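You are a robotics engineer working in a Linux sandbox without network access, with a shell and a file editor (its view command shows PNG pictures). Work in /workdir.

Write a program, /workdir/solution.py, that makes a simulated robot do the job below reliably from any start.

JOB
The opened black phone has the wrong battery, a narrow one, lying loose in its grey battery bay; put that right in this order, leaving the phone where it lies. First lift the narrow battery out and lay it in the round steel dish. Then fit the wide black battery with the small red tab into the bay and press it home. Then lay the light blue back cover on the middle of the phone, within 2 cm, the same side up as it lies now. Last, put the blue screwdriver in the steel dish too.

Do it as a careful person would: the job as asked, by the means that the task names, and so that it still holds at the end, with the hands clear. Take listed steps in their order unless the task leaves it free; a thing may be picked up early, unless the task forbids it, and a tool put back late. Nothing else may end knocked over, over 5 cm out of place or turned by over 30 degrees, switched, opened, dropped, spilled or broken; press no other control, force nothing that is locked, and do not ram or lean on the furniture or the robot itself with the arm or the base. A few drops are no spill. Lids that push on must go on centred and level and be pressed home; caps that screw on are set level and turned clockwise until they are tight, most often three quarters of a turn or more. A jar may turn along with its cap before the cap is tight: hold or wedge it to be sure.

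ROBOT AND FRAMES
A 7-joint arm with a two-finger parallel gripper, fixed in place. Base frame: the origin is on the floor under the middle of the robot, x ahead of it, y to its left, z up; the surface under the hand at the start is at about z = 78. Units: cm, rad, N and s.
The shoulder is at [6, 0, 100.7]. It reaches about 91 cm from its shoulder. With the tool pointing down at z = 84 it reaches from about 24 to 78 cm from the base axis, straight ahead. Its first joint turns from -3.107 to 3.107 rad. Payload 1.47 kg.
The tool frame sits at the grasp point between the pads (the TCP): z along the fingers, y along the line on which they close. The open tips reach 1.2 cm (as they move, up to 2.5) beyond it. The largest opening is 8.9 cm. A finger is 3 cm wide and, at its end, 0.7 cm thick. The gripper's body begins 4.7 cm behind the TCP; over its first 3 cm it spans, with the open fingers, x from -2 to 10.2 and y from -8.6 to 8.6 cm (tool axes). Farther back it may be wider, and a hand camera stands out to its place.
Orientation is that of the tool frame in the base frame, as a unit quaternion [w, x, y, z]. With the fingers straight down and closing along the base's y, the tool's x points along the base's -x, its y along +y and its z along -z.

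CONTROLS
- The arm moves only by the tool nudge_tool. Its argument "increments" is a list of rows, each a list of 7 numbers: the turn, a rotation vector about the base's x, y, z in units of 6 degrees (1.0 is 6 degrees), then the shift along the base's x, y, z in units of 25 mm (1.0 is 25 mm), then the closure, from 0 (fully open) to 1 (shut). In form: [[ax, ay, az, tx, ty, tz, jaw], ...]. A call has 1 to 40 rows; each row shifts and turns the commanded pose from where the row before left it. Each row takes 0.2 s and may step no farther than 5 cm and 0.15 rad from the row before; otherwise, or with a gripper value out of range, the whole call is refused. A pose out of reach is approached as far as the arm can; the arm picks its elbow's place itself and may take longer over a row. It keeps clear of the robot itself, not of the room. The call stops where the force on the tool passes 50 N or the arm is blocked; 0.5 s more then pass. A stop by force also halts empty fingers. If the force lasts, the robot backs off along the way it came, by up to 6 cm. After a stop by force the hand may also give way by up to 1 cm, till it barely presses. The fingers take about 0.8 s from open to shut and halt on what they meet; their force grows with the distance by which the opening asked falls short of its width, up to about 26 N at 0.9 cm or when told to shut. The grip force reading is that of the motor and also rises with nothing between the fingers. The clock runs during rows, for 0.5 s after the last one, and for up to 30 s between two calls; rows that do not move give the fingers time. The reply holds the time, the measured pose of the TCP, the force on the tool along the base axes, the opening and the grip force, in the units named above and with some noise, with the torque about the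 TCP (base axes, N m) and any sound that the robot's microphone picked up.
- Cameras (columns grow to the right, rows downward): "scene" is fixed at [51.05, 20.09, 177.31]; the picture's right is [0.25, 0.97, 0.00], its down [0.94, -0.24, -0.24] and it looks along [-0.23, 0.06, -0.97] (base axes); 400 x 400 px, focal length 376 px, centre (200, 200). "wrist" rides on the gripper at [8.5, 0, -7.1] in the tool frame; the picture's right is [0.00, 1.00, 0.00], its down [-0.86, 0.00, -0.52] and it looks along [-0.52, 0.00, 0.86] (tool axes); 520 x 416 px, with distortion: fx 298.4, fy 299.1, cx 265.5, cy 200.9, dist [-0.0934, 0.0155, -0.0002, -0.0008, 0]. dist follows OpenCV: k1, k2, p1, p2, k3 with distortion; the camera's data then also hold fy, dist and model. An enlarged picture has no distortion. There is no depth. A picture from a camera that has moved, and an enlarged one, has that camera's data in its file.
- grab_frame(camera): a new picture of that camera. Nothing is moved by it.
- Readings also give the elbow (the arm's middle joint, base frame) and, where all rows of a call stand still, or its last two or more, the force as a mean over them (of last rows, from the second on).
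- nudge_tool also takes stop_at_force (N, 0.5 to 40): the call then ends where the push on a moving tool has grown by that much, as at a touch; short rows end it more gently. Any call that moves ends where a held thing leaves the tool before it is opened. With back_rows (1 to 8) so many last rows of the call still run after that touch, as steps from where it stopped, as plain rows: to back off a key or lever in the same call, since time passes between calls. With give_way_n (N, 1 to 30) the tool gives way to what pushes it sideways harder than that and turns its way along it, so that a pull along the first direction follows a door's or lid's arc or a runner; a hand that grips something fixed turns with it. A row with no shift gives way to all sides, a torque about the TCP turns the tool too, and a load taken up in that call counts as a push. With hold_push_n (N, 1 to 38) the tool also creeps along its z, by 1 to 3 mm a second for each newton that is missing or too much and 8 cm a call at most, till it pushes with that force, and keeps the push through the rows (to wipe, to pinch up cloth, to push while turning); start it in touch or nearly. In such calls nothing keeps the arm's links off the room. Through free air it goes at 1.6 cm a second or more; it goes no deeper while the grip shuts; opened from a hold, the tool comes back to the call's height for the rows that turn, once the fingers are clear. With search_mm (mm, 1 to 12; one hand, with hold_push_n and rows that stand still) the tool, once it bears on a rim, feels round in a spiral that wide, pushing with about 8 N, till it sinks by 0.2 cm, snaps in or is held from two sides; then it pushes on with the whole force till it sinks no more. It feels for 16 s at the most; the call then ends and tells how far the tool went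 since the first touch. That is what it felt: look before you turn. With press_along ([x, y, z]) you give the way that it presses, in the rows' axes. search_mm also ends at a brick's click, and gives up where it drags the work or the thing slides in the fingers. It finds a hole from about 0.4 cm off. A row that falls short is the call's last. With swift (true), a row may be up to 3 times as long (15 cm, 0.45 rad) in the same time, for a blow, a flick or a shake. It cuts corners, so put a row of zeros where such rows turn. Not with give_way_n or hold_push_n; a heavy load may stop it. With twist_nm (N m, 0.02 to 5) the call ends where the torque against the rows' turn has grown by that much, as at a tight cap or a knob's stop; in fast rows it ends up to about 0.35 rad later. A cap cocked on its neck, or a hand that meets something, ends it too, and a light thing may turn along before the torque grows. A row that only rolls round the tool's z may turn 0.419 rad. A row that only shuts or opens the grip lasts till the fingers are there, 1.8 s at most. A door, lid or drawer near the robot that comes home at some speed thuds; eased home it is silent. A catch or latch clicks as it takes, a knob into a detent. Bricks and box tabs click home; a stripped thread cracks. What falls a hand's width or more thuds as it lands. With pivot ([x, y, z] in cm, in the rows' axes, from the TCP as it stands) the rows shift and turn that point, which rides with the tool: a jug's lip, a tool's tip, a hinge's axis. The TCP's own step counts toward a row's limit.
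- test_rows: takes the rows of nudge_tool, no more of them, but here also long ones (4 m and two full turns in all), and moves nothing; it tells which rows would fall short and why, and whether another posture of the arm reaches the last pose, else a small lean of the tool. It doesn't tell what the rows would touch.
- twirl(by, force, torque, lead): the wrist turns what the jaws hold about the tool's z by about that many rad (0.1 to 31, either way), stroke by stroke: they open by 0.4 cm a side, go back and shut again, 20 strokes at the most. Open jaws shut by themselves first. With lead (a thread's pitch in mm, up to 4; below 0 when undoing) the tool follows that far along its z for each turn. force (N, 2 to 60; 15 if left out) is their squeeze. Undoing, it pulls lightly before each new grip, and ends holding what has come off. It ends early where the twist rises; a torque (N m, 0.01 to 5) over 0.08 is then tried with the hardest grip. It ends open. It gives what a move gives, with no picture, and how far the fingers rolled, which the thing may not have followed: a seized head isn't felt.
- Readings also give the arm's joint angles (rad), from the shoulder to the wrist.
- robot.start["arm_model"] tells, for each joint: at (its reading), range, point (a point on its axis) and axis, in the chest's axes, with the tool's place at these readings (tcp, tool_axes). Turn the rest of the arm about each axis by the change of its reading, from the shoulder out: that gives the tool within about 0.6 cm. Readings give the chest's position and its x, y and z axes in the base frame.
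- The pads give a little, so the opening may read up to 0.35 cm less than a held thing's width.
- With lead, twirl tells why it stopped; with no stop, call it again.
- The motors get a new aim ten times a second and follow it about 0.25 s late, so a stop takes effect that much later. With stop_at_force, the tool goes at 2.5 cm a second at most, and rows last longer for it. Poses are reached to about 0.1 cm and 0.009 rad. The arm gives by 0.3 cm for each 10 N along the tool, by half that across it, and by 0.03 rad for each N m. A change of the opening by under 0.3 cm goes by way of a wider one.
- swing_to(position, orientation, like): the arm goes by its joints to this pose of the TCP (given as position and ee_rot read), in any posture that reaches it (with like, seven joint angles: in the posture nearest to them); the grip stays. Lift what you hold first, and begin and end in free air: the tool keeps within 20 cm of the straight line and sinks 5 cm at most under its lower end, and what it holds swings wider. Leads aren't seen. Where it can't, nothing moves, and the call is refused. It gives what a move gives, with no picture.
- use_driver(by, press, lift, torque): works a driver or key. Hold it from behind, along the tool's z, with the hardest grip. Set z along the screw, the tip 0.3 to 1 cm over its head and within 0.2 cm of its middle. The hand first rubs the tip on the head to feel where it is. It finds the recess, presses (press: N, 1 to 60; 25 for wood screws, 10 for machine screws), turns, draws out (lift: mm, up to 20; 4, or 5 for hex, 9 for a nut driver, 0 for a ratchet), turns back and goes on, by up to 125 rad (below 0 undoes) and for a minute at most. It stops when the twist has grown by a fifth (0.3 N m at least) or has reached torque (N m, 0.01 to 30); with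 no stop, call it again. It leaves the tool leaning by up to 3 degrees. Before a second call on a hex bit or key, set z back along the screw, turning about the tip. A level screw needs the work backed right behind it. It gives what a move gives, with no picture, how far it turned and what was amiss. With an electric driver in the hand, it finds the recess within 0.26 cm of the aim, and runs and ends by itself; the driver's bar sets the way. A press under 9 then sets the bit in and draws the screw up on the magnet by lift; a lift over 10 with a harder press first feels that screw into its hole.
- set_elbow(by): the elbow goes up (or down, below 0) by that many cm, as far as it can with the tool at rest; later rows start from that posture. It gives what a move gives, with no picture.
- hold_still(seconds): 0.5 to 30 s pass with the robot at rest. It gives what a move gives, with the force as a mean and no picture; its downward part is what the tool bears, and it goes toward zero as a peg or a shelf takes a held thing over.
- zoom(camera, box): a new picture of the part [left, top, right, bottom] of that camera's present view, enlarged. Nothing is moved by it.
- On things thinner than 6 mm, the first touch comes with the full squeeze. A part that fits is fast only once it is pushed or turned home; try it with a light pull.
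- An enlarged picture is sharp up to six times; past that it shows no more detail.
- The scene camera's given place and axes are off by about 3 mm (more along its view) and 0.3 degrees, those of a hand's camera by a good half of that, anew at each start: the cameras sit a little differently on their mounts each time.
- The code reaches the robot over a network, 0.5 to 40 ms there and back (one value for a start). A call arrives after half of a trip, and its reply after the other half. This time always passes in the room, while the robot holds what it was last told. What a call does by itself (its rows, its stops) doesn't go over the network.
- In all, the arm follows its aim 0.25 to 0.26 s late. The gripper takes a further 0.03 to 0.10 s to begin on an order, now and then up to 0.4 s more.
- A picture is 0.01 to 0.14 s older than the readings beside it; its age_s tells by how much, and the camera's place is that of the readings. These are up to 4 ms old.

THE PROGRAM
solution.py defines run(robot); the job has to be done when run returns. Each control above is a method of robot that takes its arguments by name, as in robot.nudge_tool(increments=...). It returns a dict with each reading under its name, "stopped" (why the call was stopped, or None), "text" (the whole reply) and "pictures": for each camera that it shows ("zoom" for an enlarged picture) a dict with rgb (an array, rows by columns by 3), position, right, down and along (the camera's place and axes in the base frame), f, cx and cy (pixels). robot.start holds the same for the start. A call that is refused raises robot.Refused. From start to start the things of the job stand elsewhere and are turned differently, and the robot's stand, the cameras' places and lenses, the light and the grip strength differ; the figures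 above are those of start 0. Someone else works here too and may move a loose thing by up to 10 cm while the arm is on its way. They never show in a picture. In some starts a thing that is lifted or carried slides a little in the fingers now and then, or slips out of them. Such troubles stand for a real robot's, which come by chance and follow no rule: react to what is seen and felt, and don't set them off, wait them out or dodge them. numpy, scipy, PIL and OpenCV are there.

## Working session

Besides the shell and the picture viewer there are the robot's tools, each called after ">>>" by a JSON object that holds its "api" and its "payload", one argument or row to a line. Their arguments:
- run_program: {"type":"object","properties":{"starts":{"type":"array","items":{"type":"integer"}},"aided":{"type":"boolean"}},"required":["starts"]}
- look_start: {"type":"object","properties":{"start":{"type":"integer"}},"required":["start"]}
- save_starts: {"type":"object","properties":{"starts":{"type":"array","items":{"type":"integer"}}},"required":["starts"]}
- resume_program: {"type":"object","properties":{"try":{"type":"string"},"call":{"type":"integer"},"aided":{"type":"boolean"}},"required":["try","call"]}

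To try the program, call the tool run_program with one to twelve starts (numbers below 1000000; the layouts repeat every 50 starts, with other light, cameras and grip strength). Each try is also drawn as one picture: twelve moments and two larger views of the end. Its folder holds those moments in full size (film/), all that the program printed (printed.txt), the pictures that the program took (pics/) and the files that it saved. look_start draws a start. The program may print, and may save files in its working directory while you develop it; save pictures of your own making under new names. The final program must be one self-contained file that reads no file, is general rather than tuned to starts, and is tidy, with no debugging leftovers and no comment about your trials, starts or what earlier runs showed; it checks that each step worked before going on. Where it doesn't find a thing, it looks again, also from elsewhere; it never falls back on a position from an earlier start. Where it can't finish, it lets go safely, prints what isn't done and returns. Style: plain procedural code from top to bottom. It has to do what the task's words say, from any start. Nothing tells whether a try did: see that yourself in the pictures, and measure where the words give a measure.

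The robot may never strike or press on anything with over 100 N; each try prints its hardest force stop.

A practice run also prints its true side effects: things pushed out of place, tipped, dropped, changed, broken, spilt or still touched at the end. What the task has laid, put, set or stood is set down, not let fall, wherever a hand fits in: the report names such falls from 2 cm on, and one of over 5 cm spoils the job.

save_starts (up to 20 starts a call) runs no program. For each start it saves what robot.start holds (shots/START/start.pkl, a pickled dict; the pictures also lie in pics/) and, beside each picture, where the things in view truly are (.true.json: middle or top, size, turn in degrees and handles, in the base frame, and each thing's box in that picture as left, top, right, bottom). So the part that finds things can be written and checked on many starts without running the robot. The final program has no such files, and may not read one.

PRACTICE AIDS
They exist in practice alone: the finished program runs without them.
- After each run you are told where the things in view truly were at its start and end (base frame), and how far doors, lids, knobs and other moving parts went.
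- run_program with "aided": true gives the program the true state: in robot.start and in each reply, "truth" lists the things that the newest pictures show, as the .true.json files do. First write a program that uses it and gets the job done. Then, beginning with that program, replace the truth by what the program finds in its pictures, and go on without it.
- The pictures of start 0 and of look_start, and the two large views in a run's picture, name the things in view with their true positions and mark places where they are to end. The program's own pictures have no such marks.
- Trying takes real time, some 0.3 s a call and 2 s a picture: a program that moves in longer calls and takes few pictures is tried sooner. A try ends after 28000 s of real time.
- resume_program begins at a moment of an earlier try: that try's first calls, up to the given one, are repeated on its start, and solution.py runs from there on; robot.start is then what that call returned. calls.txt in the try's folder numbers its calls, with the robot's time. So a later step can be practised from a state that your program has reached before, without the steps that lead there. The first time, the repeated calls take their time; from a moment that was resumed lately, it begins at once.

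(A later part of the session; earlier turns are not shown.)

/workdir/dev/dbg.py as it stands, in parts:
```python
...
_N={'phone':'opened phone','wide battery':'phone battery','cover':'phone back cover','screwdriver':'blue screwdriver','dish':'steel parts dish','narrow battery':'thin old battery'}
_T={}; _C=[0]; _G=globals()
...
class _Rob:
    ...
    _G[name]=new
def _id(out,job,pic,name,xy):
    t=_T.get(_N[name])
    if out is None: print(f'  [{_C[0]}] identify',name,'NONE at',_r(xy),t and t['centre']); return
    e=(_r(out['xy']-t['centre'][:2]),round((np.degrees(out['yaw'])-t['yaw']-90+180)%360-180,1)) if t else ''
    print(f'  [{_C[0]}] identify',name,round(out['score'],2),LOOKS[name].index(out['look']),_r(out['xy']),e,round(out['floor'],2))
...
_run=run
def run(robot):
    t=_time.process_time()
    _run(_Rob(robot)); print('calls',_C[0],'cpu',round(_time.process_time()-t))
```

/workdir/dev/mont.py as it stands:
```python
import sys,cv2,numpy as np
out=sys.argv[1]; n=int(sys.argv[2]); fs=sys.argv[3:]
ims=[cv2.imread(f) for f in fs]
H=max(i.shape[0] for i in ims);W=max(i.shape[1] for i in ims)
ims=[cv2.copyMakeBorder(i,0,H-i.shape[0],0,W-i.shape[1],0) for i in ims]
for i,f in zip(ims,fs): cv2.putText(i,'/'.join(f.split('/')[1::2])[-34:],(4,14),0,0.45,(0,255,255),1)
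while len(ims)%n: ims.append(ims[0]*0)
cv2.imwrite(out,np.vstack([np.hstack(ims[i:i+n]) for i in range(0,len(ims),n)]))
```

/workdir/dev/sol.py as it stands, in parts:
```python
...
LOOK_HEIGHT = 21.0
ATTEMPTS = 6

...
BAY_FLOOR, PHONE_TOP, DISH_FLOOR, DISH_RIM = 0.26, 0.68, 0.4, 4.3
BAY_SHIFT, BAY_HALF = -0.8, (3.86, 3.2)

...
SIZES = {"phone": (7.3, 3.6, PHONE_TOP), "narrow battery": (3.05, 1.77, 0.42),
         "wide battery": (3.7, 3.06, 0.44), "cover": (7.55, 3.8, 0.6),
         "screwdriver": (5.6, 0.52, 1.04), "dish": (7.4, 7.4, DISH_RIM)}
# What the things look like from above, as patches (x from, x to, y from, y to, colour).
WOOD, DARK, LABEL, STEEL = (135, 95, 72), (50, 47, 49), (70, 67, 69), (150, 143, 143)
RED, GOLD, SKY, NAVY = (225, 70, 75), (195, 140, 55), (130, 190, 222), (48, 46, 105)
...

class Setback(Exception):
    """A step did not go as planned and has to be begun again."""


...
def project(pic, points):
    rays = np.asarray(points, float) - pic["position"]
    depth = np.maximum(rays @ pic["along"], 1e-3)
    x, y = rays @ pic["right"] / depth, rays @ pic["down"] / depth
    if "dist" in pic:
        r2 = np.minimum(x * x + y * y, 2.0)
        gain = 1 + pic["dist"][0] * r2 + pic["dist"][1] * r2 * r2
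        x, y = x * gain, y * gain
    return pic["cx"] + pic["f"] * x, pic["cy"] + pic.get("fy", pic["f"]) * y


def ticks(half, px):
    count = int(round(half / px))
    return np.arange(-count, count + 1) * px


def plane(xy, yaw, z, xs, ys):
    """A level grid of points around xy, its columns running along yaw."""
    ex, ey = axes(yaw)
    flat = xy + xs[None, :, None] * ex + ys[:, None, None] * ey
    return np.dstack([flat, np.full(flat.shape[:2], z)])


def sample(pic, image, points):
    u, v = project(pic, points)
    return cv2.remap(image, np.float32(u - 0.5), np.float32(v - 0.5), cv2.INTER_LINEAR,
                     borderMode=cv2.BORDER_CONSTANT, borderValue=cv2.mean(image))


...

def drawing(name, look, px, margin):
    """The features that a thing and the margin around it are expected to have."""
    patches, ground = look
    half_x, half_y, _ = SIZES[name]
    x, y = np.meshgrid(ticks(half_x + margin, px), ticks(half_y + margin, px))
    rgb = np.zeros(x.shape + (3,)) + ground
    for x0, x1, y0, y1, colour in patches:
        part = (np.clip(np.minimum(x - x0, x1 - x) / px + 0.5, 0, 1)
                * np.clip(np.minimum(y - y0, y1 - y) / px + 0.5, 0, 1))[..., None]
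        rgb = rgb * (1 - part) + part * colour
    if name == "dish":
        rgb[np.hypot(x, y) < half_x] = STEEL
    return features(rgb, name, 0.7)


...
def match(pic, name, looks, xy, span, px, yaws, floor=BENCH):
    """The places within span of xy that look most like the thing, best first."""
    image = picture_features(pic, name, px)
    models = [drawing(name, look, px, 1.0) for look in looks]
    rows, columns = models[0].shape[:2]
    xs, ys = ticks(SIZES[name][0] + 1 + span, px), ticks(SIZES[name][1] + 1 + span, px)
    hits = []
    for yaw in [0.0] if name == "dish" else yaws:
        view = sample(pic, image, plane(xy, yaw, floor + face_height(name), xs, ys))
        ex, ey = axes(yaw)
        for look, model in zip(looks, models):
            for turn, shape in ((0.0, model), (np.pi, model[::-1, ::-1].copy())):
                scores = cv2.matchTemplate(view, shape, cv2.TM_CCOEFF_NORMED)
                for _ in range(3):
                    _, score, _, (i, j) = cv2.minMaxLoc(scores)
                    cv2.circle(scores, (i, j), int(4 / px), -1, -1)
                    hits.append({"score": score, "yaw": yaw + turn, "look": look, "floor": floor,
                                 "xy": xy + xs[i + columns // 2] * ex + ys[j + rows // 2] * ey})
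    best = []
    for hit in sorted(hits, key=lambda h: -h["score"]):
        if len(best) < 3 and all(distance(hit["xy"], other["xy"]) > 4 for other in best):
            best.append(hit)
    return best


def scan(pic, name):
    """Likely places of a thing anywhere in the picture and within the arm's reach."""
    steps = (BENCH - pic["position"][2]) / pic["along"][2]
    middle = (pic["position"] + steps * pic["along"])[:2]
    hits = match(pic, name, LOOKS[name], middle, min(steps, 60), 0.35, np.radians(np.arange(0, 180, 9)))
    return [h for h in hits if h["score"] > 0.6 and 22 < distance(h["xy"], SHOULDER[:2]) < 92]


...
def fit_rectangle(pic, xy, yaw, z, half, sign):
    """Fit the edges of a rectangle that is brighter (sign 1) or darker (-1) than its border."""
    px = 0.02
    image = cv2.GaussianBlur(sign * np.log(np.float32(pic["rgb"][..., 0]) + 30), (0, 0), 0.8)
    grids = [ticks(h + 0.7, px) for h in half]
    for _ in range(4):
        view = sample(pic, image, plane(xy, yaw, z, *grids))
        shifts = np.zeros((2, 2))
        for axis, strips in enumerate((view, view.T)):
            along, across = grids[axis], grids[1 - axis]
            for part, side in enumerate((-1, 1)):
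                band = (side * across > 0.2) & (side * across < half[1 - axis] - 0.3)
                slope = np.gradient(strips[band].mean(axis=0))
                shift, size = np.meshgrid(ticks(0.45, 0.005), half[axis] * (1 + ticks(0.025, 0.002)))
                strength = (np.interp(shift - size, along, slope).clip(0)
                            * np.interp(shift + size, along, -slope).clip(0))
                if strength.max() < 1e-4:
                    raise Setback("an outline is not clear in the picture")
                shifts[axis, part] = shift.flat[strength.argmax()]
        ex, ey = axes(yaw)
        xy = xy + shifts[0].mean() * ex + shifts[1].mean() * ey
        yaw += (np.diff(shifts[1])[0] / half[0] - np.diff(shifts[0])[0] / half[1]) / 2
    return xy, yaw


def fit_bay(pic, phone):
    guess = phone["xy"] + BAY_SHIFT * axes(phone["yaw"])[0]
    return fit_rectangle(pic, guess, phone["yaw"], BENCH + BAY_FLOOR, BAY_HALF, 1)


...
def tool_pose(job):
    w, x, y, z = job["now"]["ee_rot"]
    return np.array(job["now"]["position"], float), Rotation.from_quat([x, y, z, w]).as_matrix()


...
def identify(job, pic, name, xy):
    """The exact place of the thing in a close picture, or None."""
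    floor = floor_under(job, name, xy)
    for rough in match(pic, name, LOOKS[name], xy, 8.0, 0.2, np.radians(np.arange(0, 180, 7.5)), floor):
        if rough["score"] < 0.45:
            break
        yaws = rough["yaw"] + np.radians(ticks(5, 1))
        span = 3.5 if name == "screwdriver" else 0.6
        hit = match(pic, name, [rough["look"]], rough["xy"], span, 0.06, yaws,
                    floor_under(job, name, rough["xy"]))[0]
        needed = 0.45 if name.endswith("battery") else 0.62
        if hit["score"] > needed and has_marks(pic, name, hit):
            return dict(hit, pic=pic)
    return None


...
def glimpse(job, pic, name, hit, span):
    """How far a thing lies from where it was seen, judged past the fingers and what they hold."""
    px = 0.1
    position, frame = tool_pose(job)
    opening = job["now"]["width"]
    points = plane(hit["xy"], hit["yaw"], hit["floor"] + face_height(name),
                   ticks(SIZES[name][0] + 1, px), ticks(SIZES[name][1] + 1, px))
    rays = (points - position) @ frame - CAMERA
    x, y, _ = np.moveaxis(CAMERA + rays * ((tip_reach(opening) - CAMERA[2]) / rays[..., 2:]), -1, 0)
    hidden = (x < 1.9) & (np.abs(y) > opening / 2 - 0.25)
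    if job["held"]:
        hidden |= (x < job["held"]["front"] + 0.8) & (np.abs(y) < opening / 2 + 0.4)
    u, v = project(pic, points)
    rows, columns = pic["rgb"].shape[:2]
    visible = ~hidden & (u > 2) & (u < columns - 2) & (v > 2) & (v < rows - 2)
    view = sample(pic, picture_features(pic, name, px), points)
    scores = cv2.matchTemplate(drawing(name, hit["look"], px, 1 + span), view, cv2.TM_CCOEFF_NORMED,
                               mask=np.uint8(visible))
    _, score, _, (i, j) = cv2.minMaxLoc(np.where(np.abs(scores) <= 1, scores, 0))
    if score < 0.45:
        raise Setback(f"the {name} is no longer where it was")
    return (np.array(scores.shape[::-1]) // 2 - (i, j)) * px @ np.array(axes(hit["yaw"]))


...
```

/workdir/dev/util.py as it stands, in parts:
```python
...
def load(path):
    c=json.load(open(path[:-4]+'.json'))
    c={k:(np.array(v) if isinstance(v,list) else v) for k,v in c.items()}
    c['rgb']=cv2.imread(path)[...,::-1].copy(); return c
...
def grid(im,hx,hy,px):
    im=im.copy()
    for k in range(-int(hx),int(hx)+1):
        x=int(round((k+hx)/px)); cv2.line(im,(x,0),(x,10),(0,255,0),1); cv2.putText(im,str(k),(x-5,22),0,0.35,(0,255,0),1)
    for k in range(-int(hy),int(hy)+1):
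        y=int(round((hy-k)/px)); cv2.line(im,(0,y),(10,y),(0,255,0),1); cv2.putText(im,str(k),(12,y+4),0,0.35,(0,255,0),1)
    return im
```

```bash
cd /workdir; head -32 runs/009_start0/printed.txt | cut -c1-170; ls runs/009_start0/pics/*.png | head -20 | xargs -n1 basename | tr '\n' ' '; python3 dev/mont.py dev/v.png 4 $(ls runs/009_start0/pics/*.png | grep -v 000_ | head -16 | tail -12)
```

```text
  [3] identify dish 0.82 0 [44.01, 13.09] ([0.01, -0.11], np.float64(-180.0)) 78.0
  [5] identify phone 0.75 0 [26.99, 47.92] ([0.09, -0.18], np.float64(0.0)) 78.0
  [7] identify phone 0.75 0 [26.8, 47.82] ([-0.1, -0.28], np.float64(0.0)) 78.0
    rect 1 [26.2, 47.25] 44.76 from [26.24, 47.25]
  [9] identify phone 0.78 0 [27.08, 48.1] ([0.18, 0.0], np.float64(0.0)) 78.0
    rect 1 [26.49, 47.53] 44.79 from [26.52, 47.54]
    bias [-0.24, -0.1]
  [11] identify phone 0.75 0 [26.89, 48.1] ([-0.01, 0.0], np.float64(0.0)) 78.0
  [11] identify narrow battery 0.55 0 [26.84, 48.15] ([0.04, 0.05], np.float64(-1.0)) 78.26
  [15] glimpse narrow battery [-0.07, 0.07] 0.56
  [17] stop stopped in row 11: the force on the tool changed by as much as was ask [] [26.78, 48.23, 80.67] 4.21 [0.2, 0.3, 0.6]
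  [19] took narrow battery tip 0.03 3.56 26.0 [-0.06, 0.0, 2.31] [44.0, 0.0, 0.0]
  [21] stop stopped in row 14: the held thing left the tool; the commanded pose is [] [38.36, 25.31, 85.92] 2.42 [0.7, -1.6, 0.3]
Setback: the narrow battery left the fingers
  [25] identify dish 0.84 0 [44.07, 13.35] ([0.07, 0.15], np.float64(-180.0)) 78.0
  [27] identify narrow battery 0.79 1 [38.1, 25.72] ([0.0, 0.02], np.float64(-0.5)) 78.0
  [31] glimpse narrow battery [0.0, 0.0] 0.71
  [33] stop stopped in row 13: the force on the tool changed by as much as was ask [] [37.88, 25.54, 80.3] 4.86 [0.2, -1.0, 1.4]
  [36] took narrow battery tip 0.04 3.53 26.0 [-0.06, 0.0, 2.32] [22.5, 0.0, 0.0]
  [39] glimpse dish [0.1, -0.1] 0.94
  [42] stop stopped in row 15: the force on the tool changed by as much as was ask [] [43.37, 15.43, 80.96] 3.53 [-1.2, 0.1, -0.5]
  [42] let go narrow battery [43.31, 15.41] under 78.43 tip 78.47 ([43.3, 15.4, 78.6], 0)
  [46] identify dish 0.82 0 [44.07, 13.35] ([0.07, 0.15], np.float64(-180.0)) 78.0
  [48] identify narrow battery 0.86 0 [43.34, 15.47] ([0.04, 0.07], np.float64(-1.0)) 78.4
Done: narrow battery into the dish
  [50] identify phone 0.79 1 [26.8, 48.1] ([-0.1, 0.0], np.float64(0.0)) 78.0
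    rect 1 [26.21, 47.48] 44.89 from [26.24, 47.54]
  [52] identify wide battery 0.89 0 [31.79, 34.7] ([-0.01, -0.0], np.float64(0.0)) 78.0
    rect -1 [31.75, 34.63] 43.03 from [31.79, 34.7]
  [56] glimpse wide battery [0.0, 0.14] 0.74
  [58] stop stopped in row 11: the force on the tool changed by as much as was ask [] [31.76, 34.53, 79.84] 7.18 [-0.8, 0.2, 0.1]
  [60] took wide battery tip 0.19 6.2 25.8 [-0.03, -0.0, 2.06] [43.03, 0.0, 0.0]
000_scene.png 000_wrist.png 004_zoom.png 007_zoom.png 010_zoom.png 013_zoom.png 016_zoom.png 021_wrist.png 033_zoom.png 036_zoom.png 041_wrist.png 051_wrist.png 059_zoom.png 061_zoom.png 064_zoom.png 066_zoom.png 071_wrist.png 077_wrist.png 080_wrist.png 093_zoom.png 
```

View /workdir/dev/v.png

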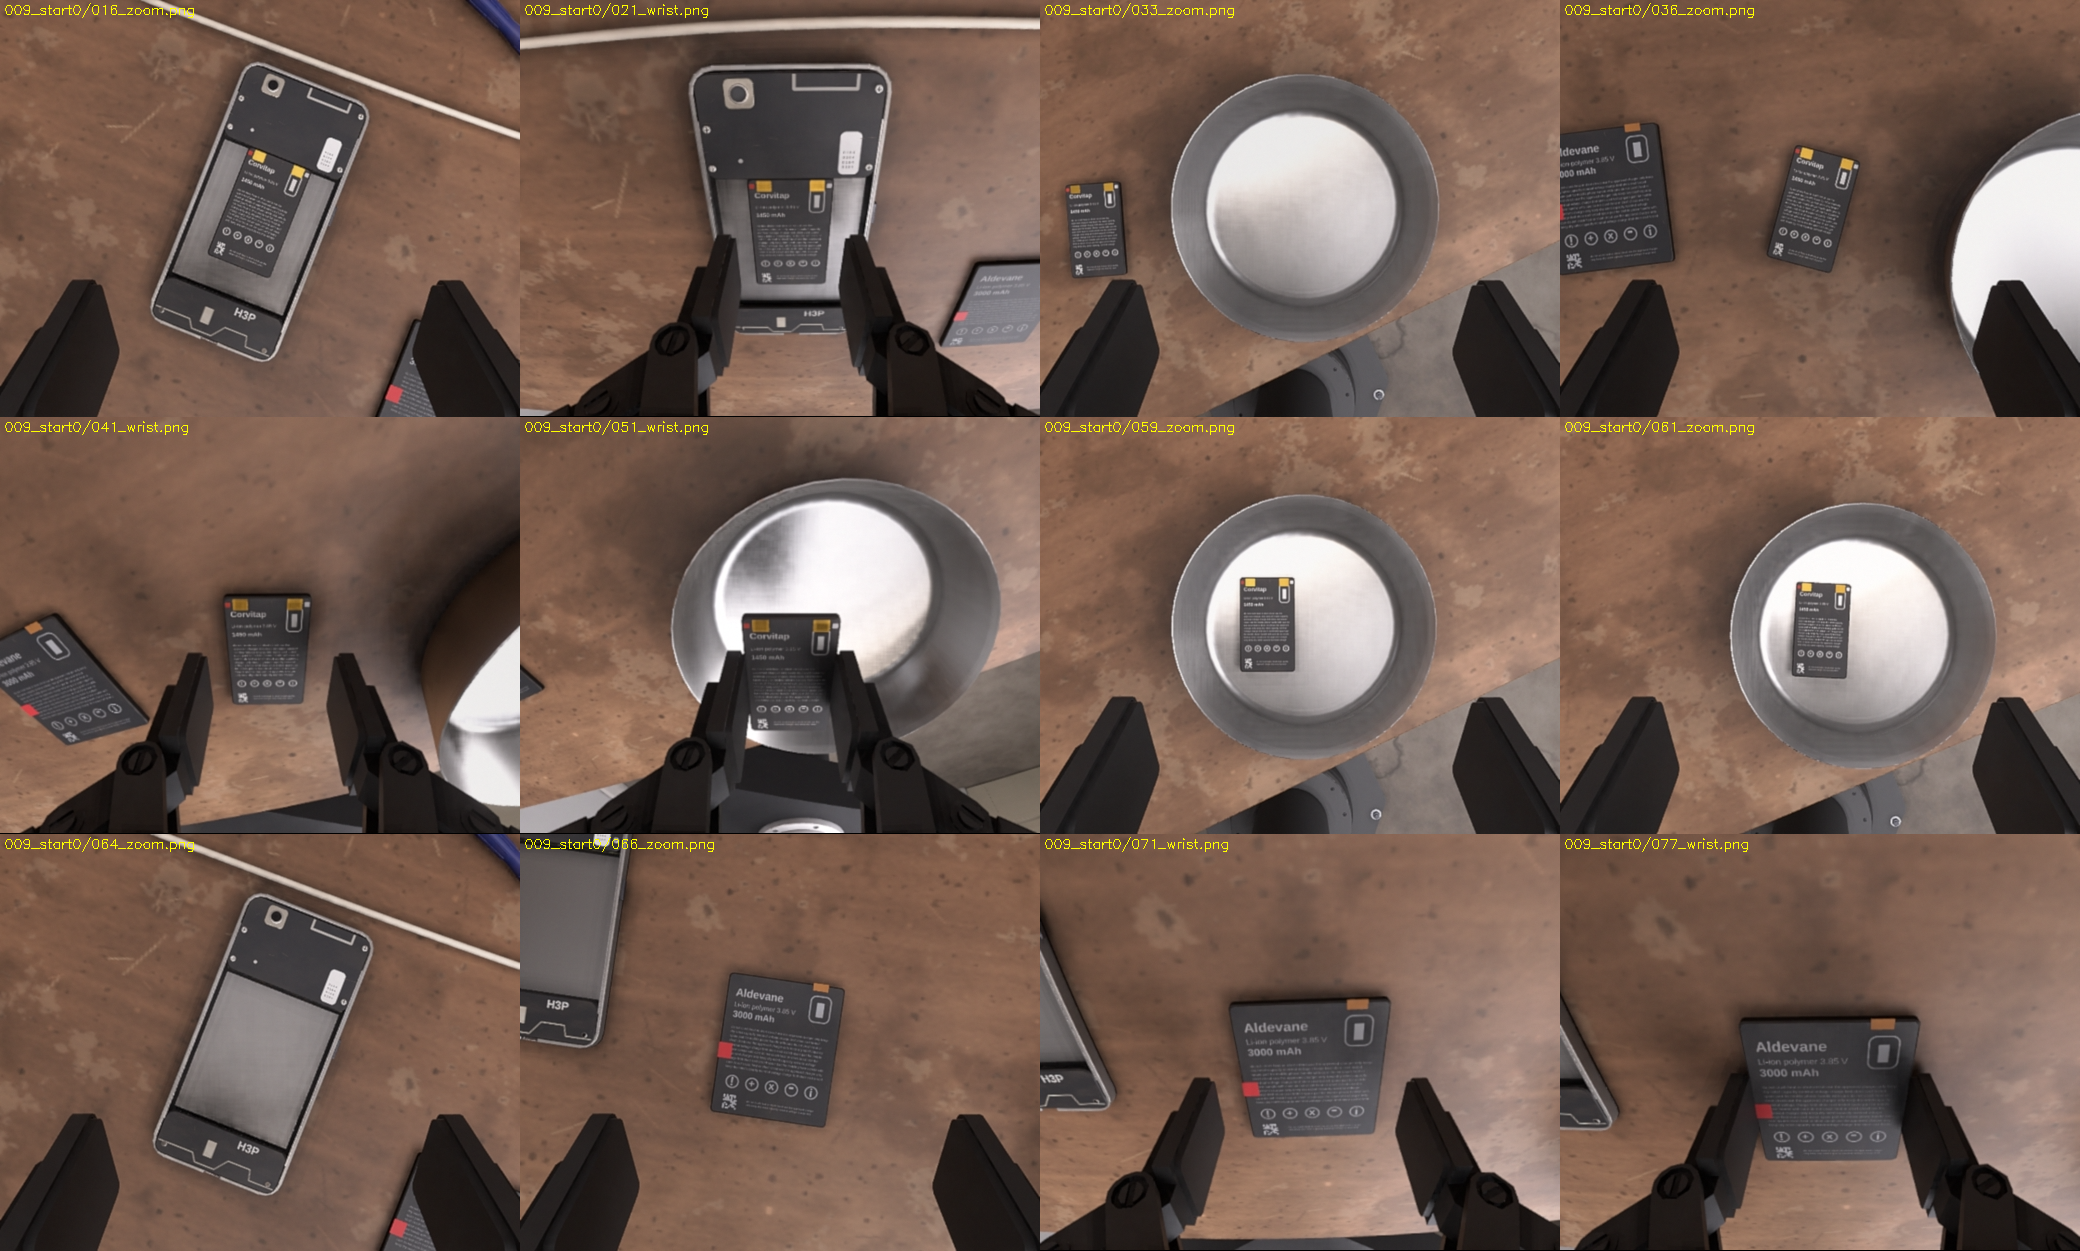

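```bash
cd /workdir/dev; cat > g2.py <<'E'
from util import load
from sol import *
import matplotlib; matplotlib.use('Agg')
import matplotlib.pyplot as plt
pic=load('../runs/009_start0/pics/066_zoom.png'); pic['position']=pic['position']-0.24*pic['right']-0.1*pic['down']
f,ax=plt.subplots(2,3,figsize=(15,7))
xs,ys=ticks(4.4,.02),ticks(3.76,.02)
v=sample(pic,np.float32(pic['rgb']),plane(np.array([31.82,34.65]),np.radians(45),78.44,xs,ys))
ax[0,0].imshow(np.uint8(v),extent=[-4.4,4.4,3.76,-3.76])
for k,(sl) in enumerate(((ys>0.2)&(ys<2.7),(ys<-0.2)&(ys>-2.7))):
    for c in range(3): ax[0,1+k].plot(xs,v[sl][...,c].mean(0),'rgb'[c])
for k,(sl) in enumerate(((xs>0.2)&(xs<3.4),(xs<-0.2)&(xs>-3.4))):
    for c in range(3): ax[1,1+k].plot(ys,v[:,sl][...,c].mean(1),'rgb'[c])
pic=load('../runs/009_start0/pics/093_zoom.png'); pic['position']=pic['position']-0.24*pic['right']-0.1*pic['down']
v=sample(pic,np.float32(pic['rgb']),plane(np.array([26.2,47.5]),np.radians(45),78.7,ticks(5,.02),ticks(4.2,.02)))
ax[1,0].imshow(np.uint8(v),extent=[-5,5,4.2,-4.2])
plt.tight_layout(); plt.savefig('v.png',dpi=90)
E
python3 g2.py
```

```text
Traceback (most recent call last):
  File "/workdir/dev/g2.py", line 3, in <module>
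    import matplotlib; matplotlib.use('Agg')
    ^^^^^^^^^^^^^^^^^
ModuleNotFoundError: No module named 'matplotlib'
```

View /workdir/dev/v.png

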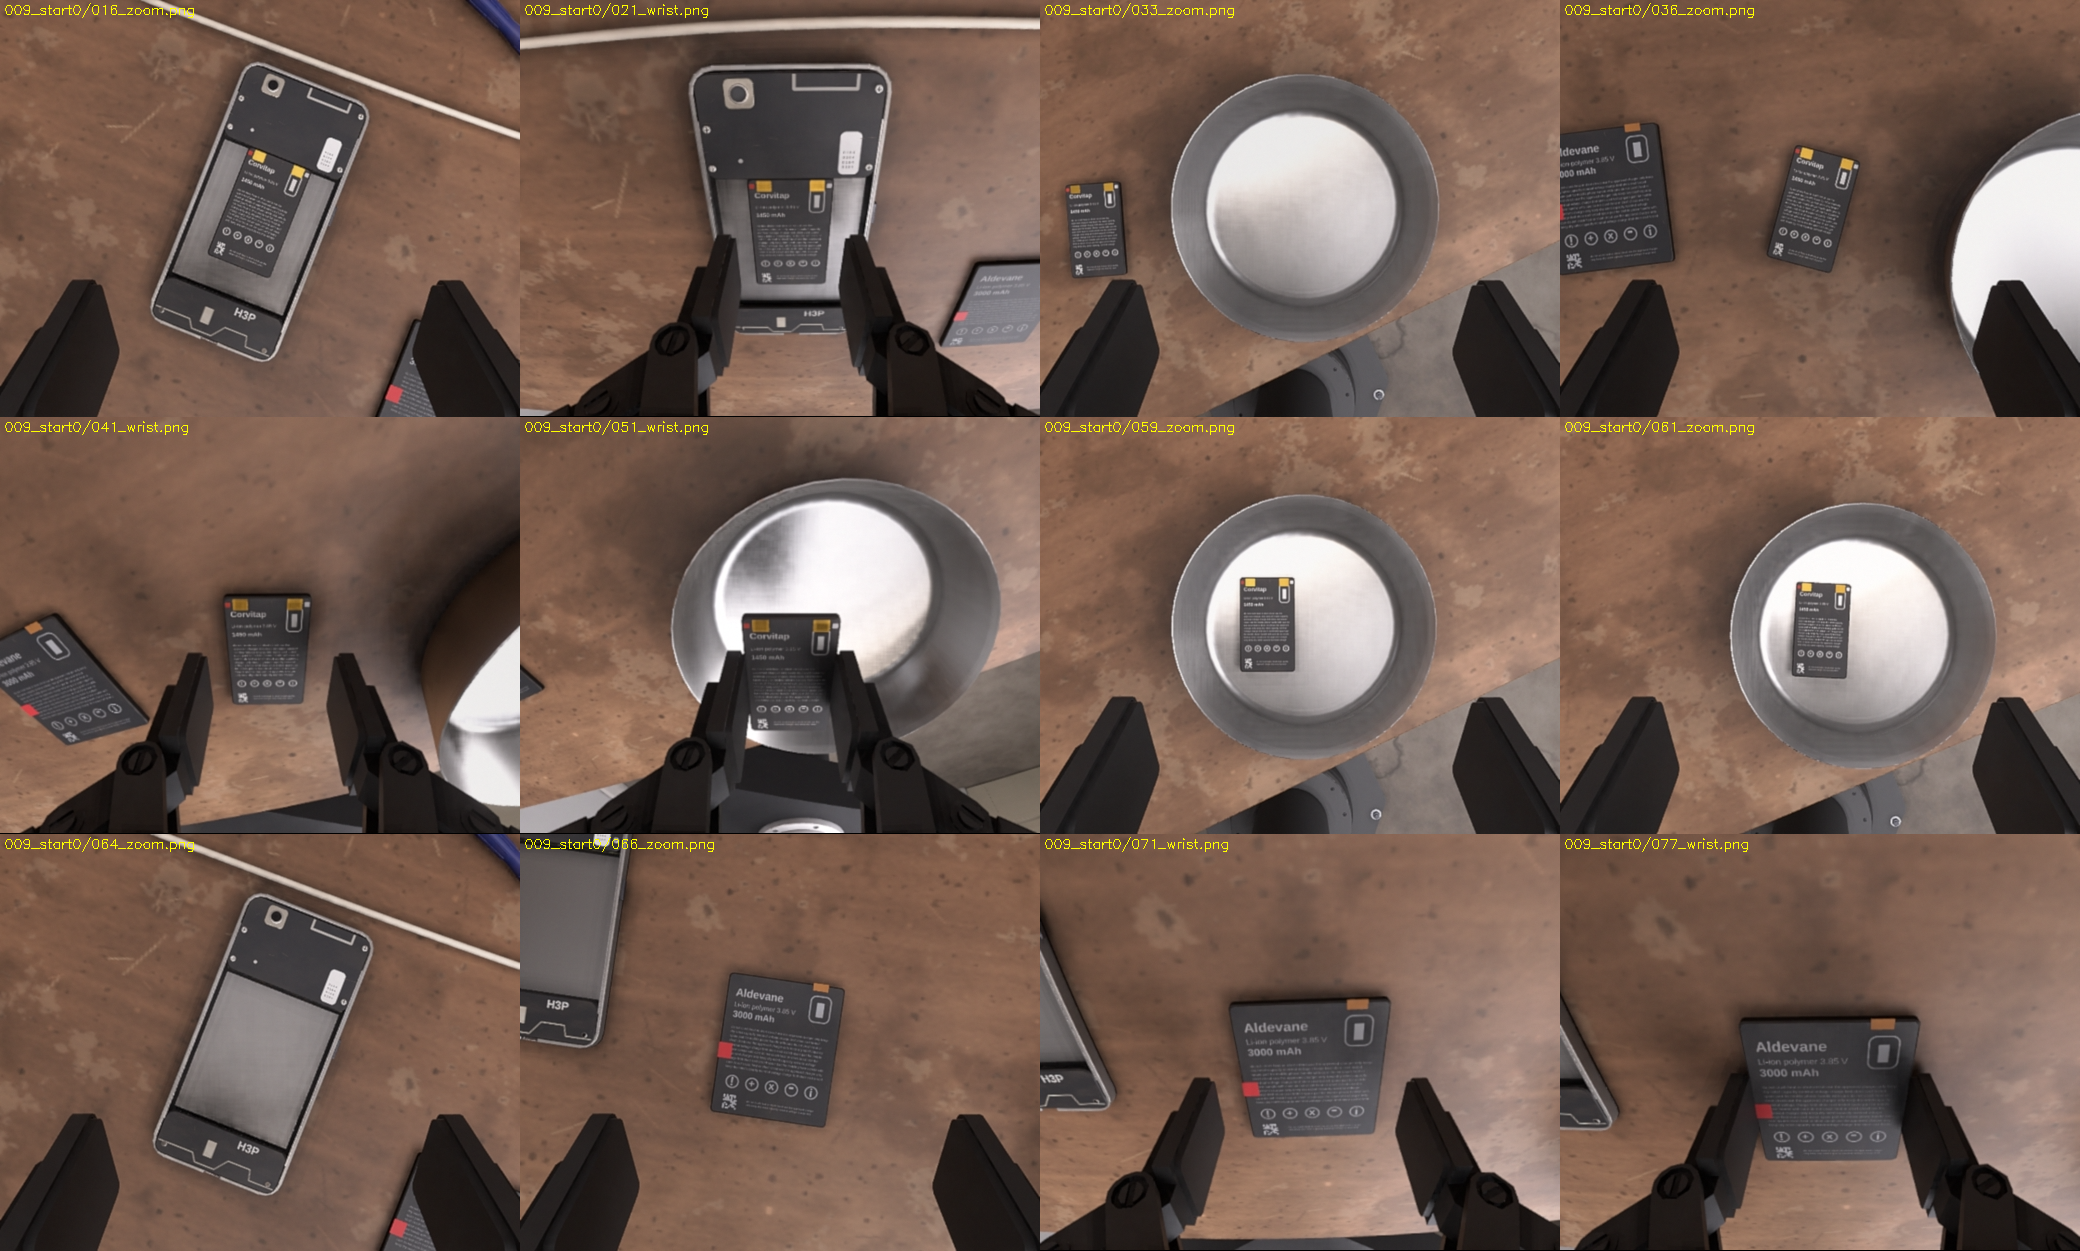

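```bash
cd /workdir/dev; cat > g2.py <<'E'
from util import load
from sol import *
np.set_printoptions(linewidth=200)
pic=load('../runs/009_start0/pics/066_zoom.png'); pic['position']=pic['position']-0.24*pic['right']-0.1*pic['down']
xs,ys=ticks(4.4,.04),ticks(3.76,.04)
v=sample(pic,np.float32(pic['rgb']),plane(np.array([31.82,34.65]),np.radians(45),78.44,xs,ys))
for sl in ((ys>0.2)&(ys<2.7),(ys<-0.2)&(ys>-2.7)):
    for f in (np.mean,np.median):
        p=f(v[sl],axis=0); print('x R',p[10:30,0].astype(int),p[-30:-10,0].astype(int))
    print('x B',p[10:30,2].astype(int),p[-30:-10,2].astype(int))
for sl in ((xs>0.2)&(xs<3.4),(xs<-0.2)&(xs>-3.4)):
    p=np.median(v[:,sl],axis=1); print('y R',p[10:30,0].astype(int),p[-30:-10,0].astype(int))
xs,ys=ticks(4.4,.02),ticks(3.76,.02)
a=sample(pic,pic['rgb'],plane(np.array([31.82,34.65]),np.radians(45),78.44,xs,-ys))
pic=load('../runs/009_start0/pics/061_zoom.png'); pic['position']=pic['position']-0.24*pic['right']-0.1*pic['down']
b=sample(pic,pic['rgb'],plane(np.array([43.34,15.45]),np.radians(19.5),78.8,xs,-ys))
pic=load('../runs/009_start0/pics/093_zoom.png'); pic['position']=pic['position']-0.24*pic['right']-0.1*pic['down']
c=sample(pic,pic['rgb'],plane(np.array([26.2,47.5]),np.radians(45),78.7,xs,-ys))
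from util import grid
cv2.imwrite('v2.png',np.hstack([grid(i,4.4,3.76,.02) for i in (a,b,c)])[...,::-1])
E
python3 g2.py
```

```text
x R [112 110 108 107 106 102  84  62  55  58  59  57  58  62  68  73  73  73  73  73] [64 64 64 64 64 65 65 65 65 66 67 66 58 53 63 77 82 84 87 90]
x R [112 109 107 105 105 101  84  62  55  58  58  57  58  58  58  58  58  58  57  59] [64 64 64 64 64 65 65 65 65 66 67 66 58 53 63 77 82 84 87 90]
x B [68 67 66 66 67 67 57 44 45 53 56 56 56 57 57 57 57 57 57 58] [64 64 64 63 64 64 64 64 64 64 64 62 51 40 44 53 54 54 56 58]
x R [122 121 119 116 114 106  85  65  62  66  65  64  64  63  63  63  63  63  62  64] [ 68  64  65  67  73  85  96 101 101 102 103 101  95  93  97  96  88  86  88  92]
x R [123 120 119 116 113 106  85  65  62  66  66  64  64  64  63  63  63  63  62  64] [65 64 65 67 68 68 69 68 69 70 70 67 57 56 70 82 85 87 89 91]
x B [78 77 77 76 76 73 60 48 53 61 63 63 62 62 62 62 62 62 61 63] [65 64 64 64 64 66 66 66 66 66 67 62 50 41 46 54 51 52 54 58]
y R [106 105 103 101  99  97  88  71  59  61  63  63  62  62  61  60  60  60  60  60] [70 65 64 62 61 62 61 62 62 63 64 63 54 51 64 79 83 85 88 91]
y R [115 113 112 110 109 107 100  82  67  63  65  64  64  63  63  63  62  62  62  62] [64 58 58 58 58 58 58 58 58 58 60 59 52 47 56 71 76 79 81 84]
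```

View /workdir/dev/v2.png

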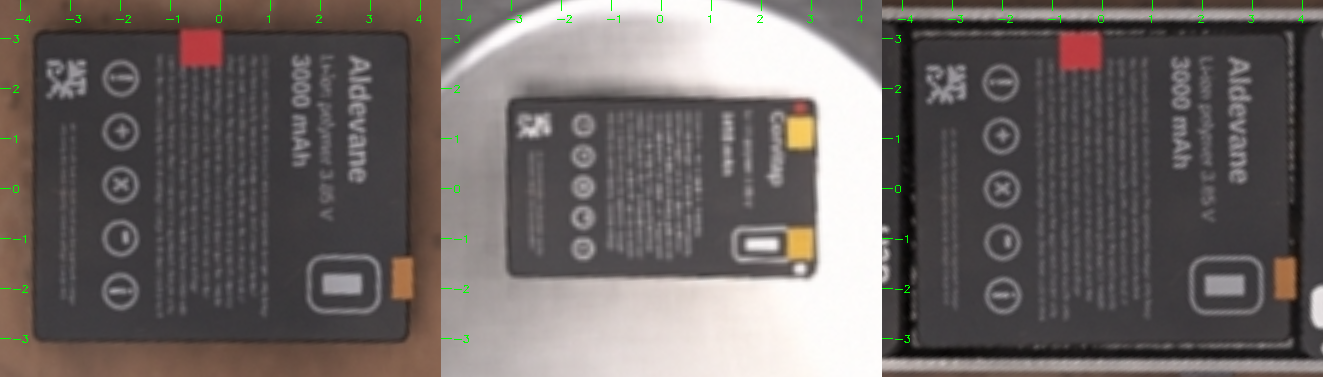

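```bash
cd /workdir/dev; cat > ed.py <<'E'
def edit(pairs,f='/workdir/dev/sol.py'):
    s=open(f).read()
    for a,b in pairs:
        assert s.count(a)==1,(s.count(a),a)
        s=s.replace(a,b)
    open(f,'w').write(s)
def between(a,b,new,f='/workdir/dev/sol.py'):
    s=open(f).read(); assert s.count(a)==1,(s.count(a),a); i=s.index(a); j=s.index(b,i+1)
    open(f,'w').write(s[:i]+new+s[j:])
E
python3 - <<'E'
from ed import *
between('WOOD, DARK, LABEL','class Setback','''WOOD, DARK, LABEL, STEEL = (135, 95, 72), (50, 47, 49), (64, 61, 63), (150, 143, 143)
PRINT, RED, GOLD = (92, 88, 90), (215, 65, 70), (200, 140, 60)
SKY, NAVY = (130, 190, 222), (48, 46, 105)
NARROW = [(-3.05, 3.05, -1.77, 1.77, LABEL), (-1.05, 0.8, -1.5, 1.5, PRINT), (-1.75, -1.35, -1.45, 1.45, PRINT),
          (-2.8, -2.15, 1.0, 1.5, STEEL), (1.5, 2.35, -1.3, -0.9, STEEL),
          (2.5, 3.0, 0.8, 1.4, GOLD), (2.5, 3.0, -1.4, -0.8, GOLD)]
WIDE = [(-3.7, 3.7, -3.06, 3.06, LABEL), (-1.3, 0.9, -2.55, 2.55, PRINT), (-2.35, -1.65, -2.45, 2.45, PRINT),
        (1.4, 3.0, 0.1, 2.55, PRINT), (-3.45, -2.7, 1.8, 2.55, STEEL), (2.1, 2.85, -2.17, -1.7, STEEL),
        (-0.82, 0.0, 2.4, 3.08, RED), (3.4, 3.8, -2.22, -1.4, GOLD)]
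PHONE = [(-7.3, 7.3, -3.6, 3.6, STEEL), (-7.1, 7.1, -3.42, 3.42, DARK),
         (-4.7, 3.0, -3.2, 3.2, STEEL), (3.2, 5.0, -2.7, -1.9, STEEL)]
FITTED = [(-4.7, 3.0, -3.2, 3.2, DARK)] + [(x0 + BAY_SHIFT, x1 + BAY_SHIFT, *rest) for x0, x1, *rest in WIDE]
COVER = [(-7.55, 7.55, -3.8, 3.8, SKY), (2.3, 5.6, -2.1, 2.5, DARK)]
DRIVER = [(-5.6, -2.6, -0.1, 0.1, (200, 195, 195)), (-2.65, -2.0, -0.33, 0.33, NAVY),
          (-2.0, 5.6, -0.44, 0.44, NAVY), (1.5, 5.6, -0.53, 0.53, NAVY),
          (-2.38, -2.28, -0.33, 0.33, STEEL), (4.5, 4.62, -0.53, 0.53, STEEL)]
# The ways in which each thing may be seen: (patches, colour around it, width of that margin).
LOOKS = {"phone": [(PHONE + NARROW, WOOD, 1.0), (PHONE, WOOD, 1.0), (PHONE + FITTED, WOOD, 1.0)],
         "narrow battery": [(NARROW, WOOD, 1.0), (NARROW, STEEL, 0.6), (NARROW, LABEL, -0.1)],
         "wide battery": [(WIDE, WOOD, 1.0), (WIDE, LABEL, -0.1)],
         "cover": [(COVER, WOOD, 1.0)],
         "screwdriver": [(DRIVER, WOOD, 1.0), (DRIVER, STEEL, 0.6)],
         "dish": [([], WOOD, 1.0)]}


''')
edit([('BAY_SHIFT, BAY_HALF = -0.8,','BAY_SHIFT, BAY_HALF = -0.86,'),
('def drawing(name, look, px, margin):','def drawing(name, look, px, extra=0.0):'),
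('    patches, ground = look\n','    patches, ground, margin = look\n'),
('ticks(half_x + margin, px), ticks(half_y + margin, px))','ticks(half_x + margin + extra, px), ticks(half_y + margin + extra, px))'),
('''    models = [drawing(name, look, px, 1.0) for look in looks]
    rows, columns = models[0].shape[:2]
''','''    models = [drawing(name, look, px) for look in looks]
'''),
('''        for look, model in zip(looks, models):
''','''        for look, model in zip(looks, models):
            rows, columns = model.shape[:2]
'''),
('''band = (side * across > 0.2) & (side * across < half[1 - axis] - 0.3)
                slope = np.gradient(strips[band].mean(axis=0))''','''band = (side * across > 0.6 * half[1 - axis]) & (side * across < 0.94 * half[1 - axis])
                slope = np.gradient(np.median(strips[band], axis=0))'''),
('np.diff(shifts[0])[0] / half[1]) / 2','np.diff(shifts[0])[0] / half[1]) / 3.1'),
('middle, min(steps, 60), 0.35, np.radians(np.arange(0, 180, 9)))','middle, min(steps, 55), px, np.radians(np.arange(0, 180, 9)))'),
('    hits = match(pic, name, LOOKS[name], middle','    px = 0.55 if SIZES[name][0] > 7 else 0.35\n    hits = match(pic, name, LOOKS[name], middle'),
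('''    px = 0.1
    position, frame = tool_pose(job)
''','''    px, margin = 0.1, hit["look"][2]
    position, frame = tool_pose(job)
'''),
('ticks(SIZES[name][0] + 1, px), ticks(SIZES[name][1] + 1, px))','ticks(SIZES[name][0] + margin, px), ticks(SIZES[name][1] + margin, px))'),
('px, 1 + span), view','px, span), view'),
('span, 0.06, yaws','span, 0.08, yaws'),
('ATTEMPTS = 6','ATTEMPTS = 3'),
])
edit([("def _id(out,job,pic,name,xy):\n    t=_T.get(_N[name])\n","_D=[]\ndef _id(out,job,pic,name,xy):\n    t=_T.get(_N[name]); _D.append(dict(pic=pic,name=name,xy=xy,truth=t,call=_C[0],seen={k:{a:b for a,b in v.items() if a!='pic'} for k,v in job['seen'].items()}))\n"),
("round((np.degrees(out['yaw'])-t['yaw']-90+180)%360-180,1))","round(float(np.degrees(out['yaw'])-t['yaw']-90+180)%360-180,1))"),
("    _run(_Rob(robot)); print(","    import pickle; _run(_Rob(robot)); pickle.dump(_D,open('ident.pkl','wb')); print(")],'/workdir/dev/dbg.py')
E
cat > g3.py <<'E'
from util import load
from sol import *
import time
def P(n):
    pic=load(f'../runs/009_start0/pics/{n}_zoom.png'); pic['position']=pic['position']-0.24*pic['right']-0.1*pic['down']; return pic
print(fit_rectangle(P('066'),np.array([31.7,34.7]),np.radians(43.5),78.44,(3.7,3.06),-1),np.radians(45))
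for n in('016','064'): print(fit_bay(P(n),{'xy':np.array([26.8,48.1]),'yaw':np.radians(46)}))
job={'seen':{'phone':{'xy':np.array([26.87,48.08]),'yaw':np.radians(45)},'dish':{'xy':np.array([44,13.2])}}}
for n,name,xy in(('016','narrow battery',(26.8,48)),('036','narrow battery',(38,25)),('061','narrow battery',(43,15)),('093','wide battery',(26.2,47.5)),('093','phone',(26.2,47.5)),('066','wide battery',(32,35)),('066','narrow battery',(32,35)),('064','narrow battery',(26.2,47.5)),('016','wide battery',(26.2,47.5)),('093','narrow battery',(26.2,47.5))):
    t=time.time(); h=identify(job,P(n),name,np.array(xy,float)); t=time.time()-t
    print(n,name,h and (round(h['score'],2),h['xy'].round(2),round(np.degrees(h['yaw'])),LOOKS[name].index(h['look'])),round(t,1),[round(match(P(n),name,[l],np.array(xy,float),8,0.2,np.radians(np.arange(0,180,7.5)),78.3)[0]['score'],2) for l in LOOKS[name]])
E
python3 g3.py
```

```text
(array([31.80586382, 34.69369437]), np.float64(0.7829288422560448)) 0.7853981633974483
(array([26.21354619, 47.46378291]), np.float64(0.7825700335540288))
(array([26.20092786, 47.48324903]), np.float64(0.783160247493524))
016 narrow battery (0.8, array([26.86, 48.06]), 45, 2) 2.8 [0.46, 0.64, 0.85]
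036 narrow battery (0.83, array([38.11, 25.78]), 22, 0) 2.8 [0.86, 0.47, 0.83]
061 narrow battery (0.86, array([43.28, 15.49]), 19, 1) 2.2 [0.4, 0.84, 0.81]
093 wide battery (0.82, array([26.2, 47.5]), 46, 1) 1.8 [0.56, 0.88]
093 phone (0.75, array([26.82, 48.12]), 45, 2) 3.3 [0.59, 0.54, 0.79]
066 wide battery (0.91, array([31.83, 34.72]), 45, 0) 1.8 [0.93, 0.78]
066 narrow battery None 2.7 [0.6, 0.51, 0.57]
064 narrow battery None 3.1 [0.46, 0.51, 0.44]
016 wide battery None 2.1 [0.51, 0.41]
093 narrow battery None 2.2 [0.43, 0.45, 0.5]
```

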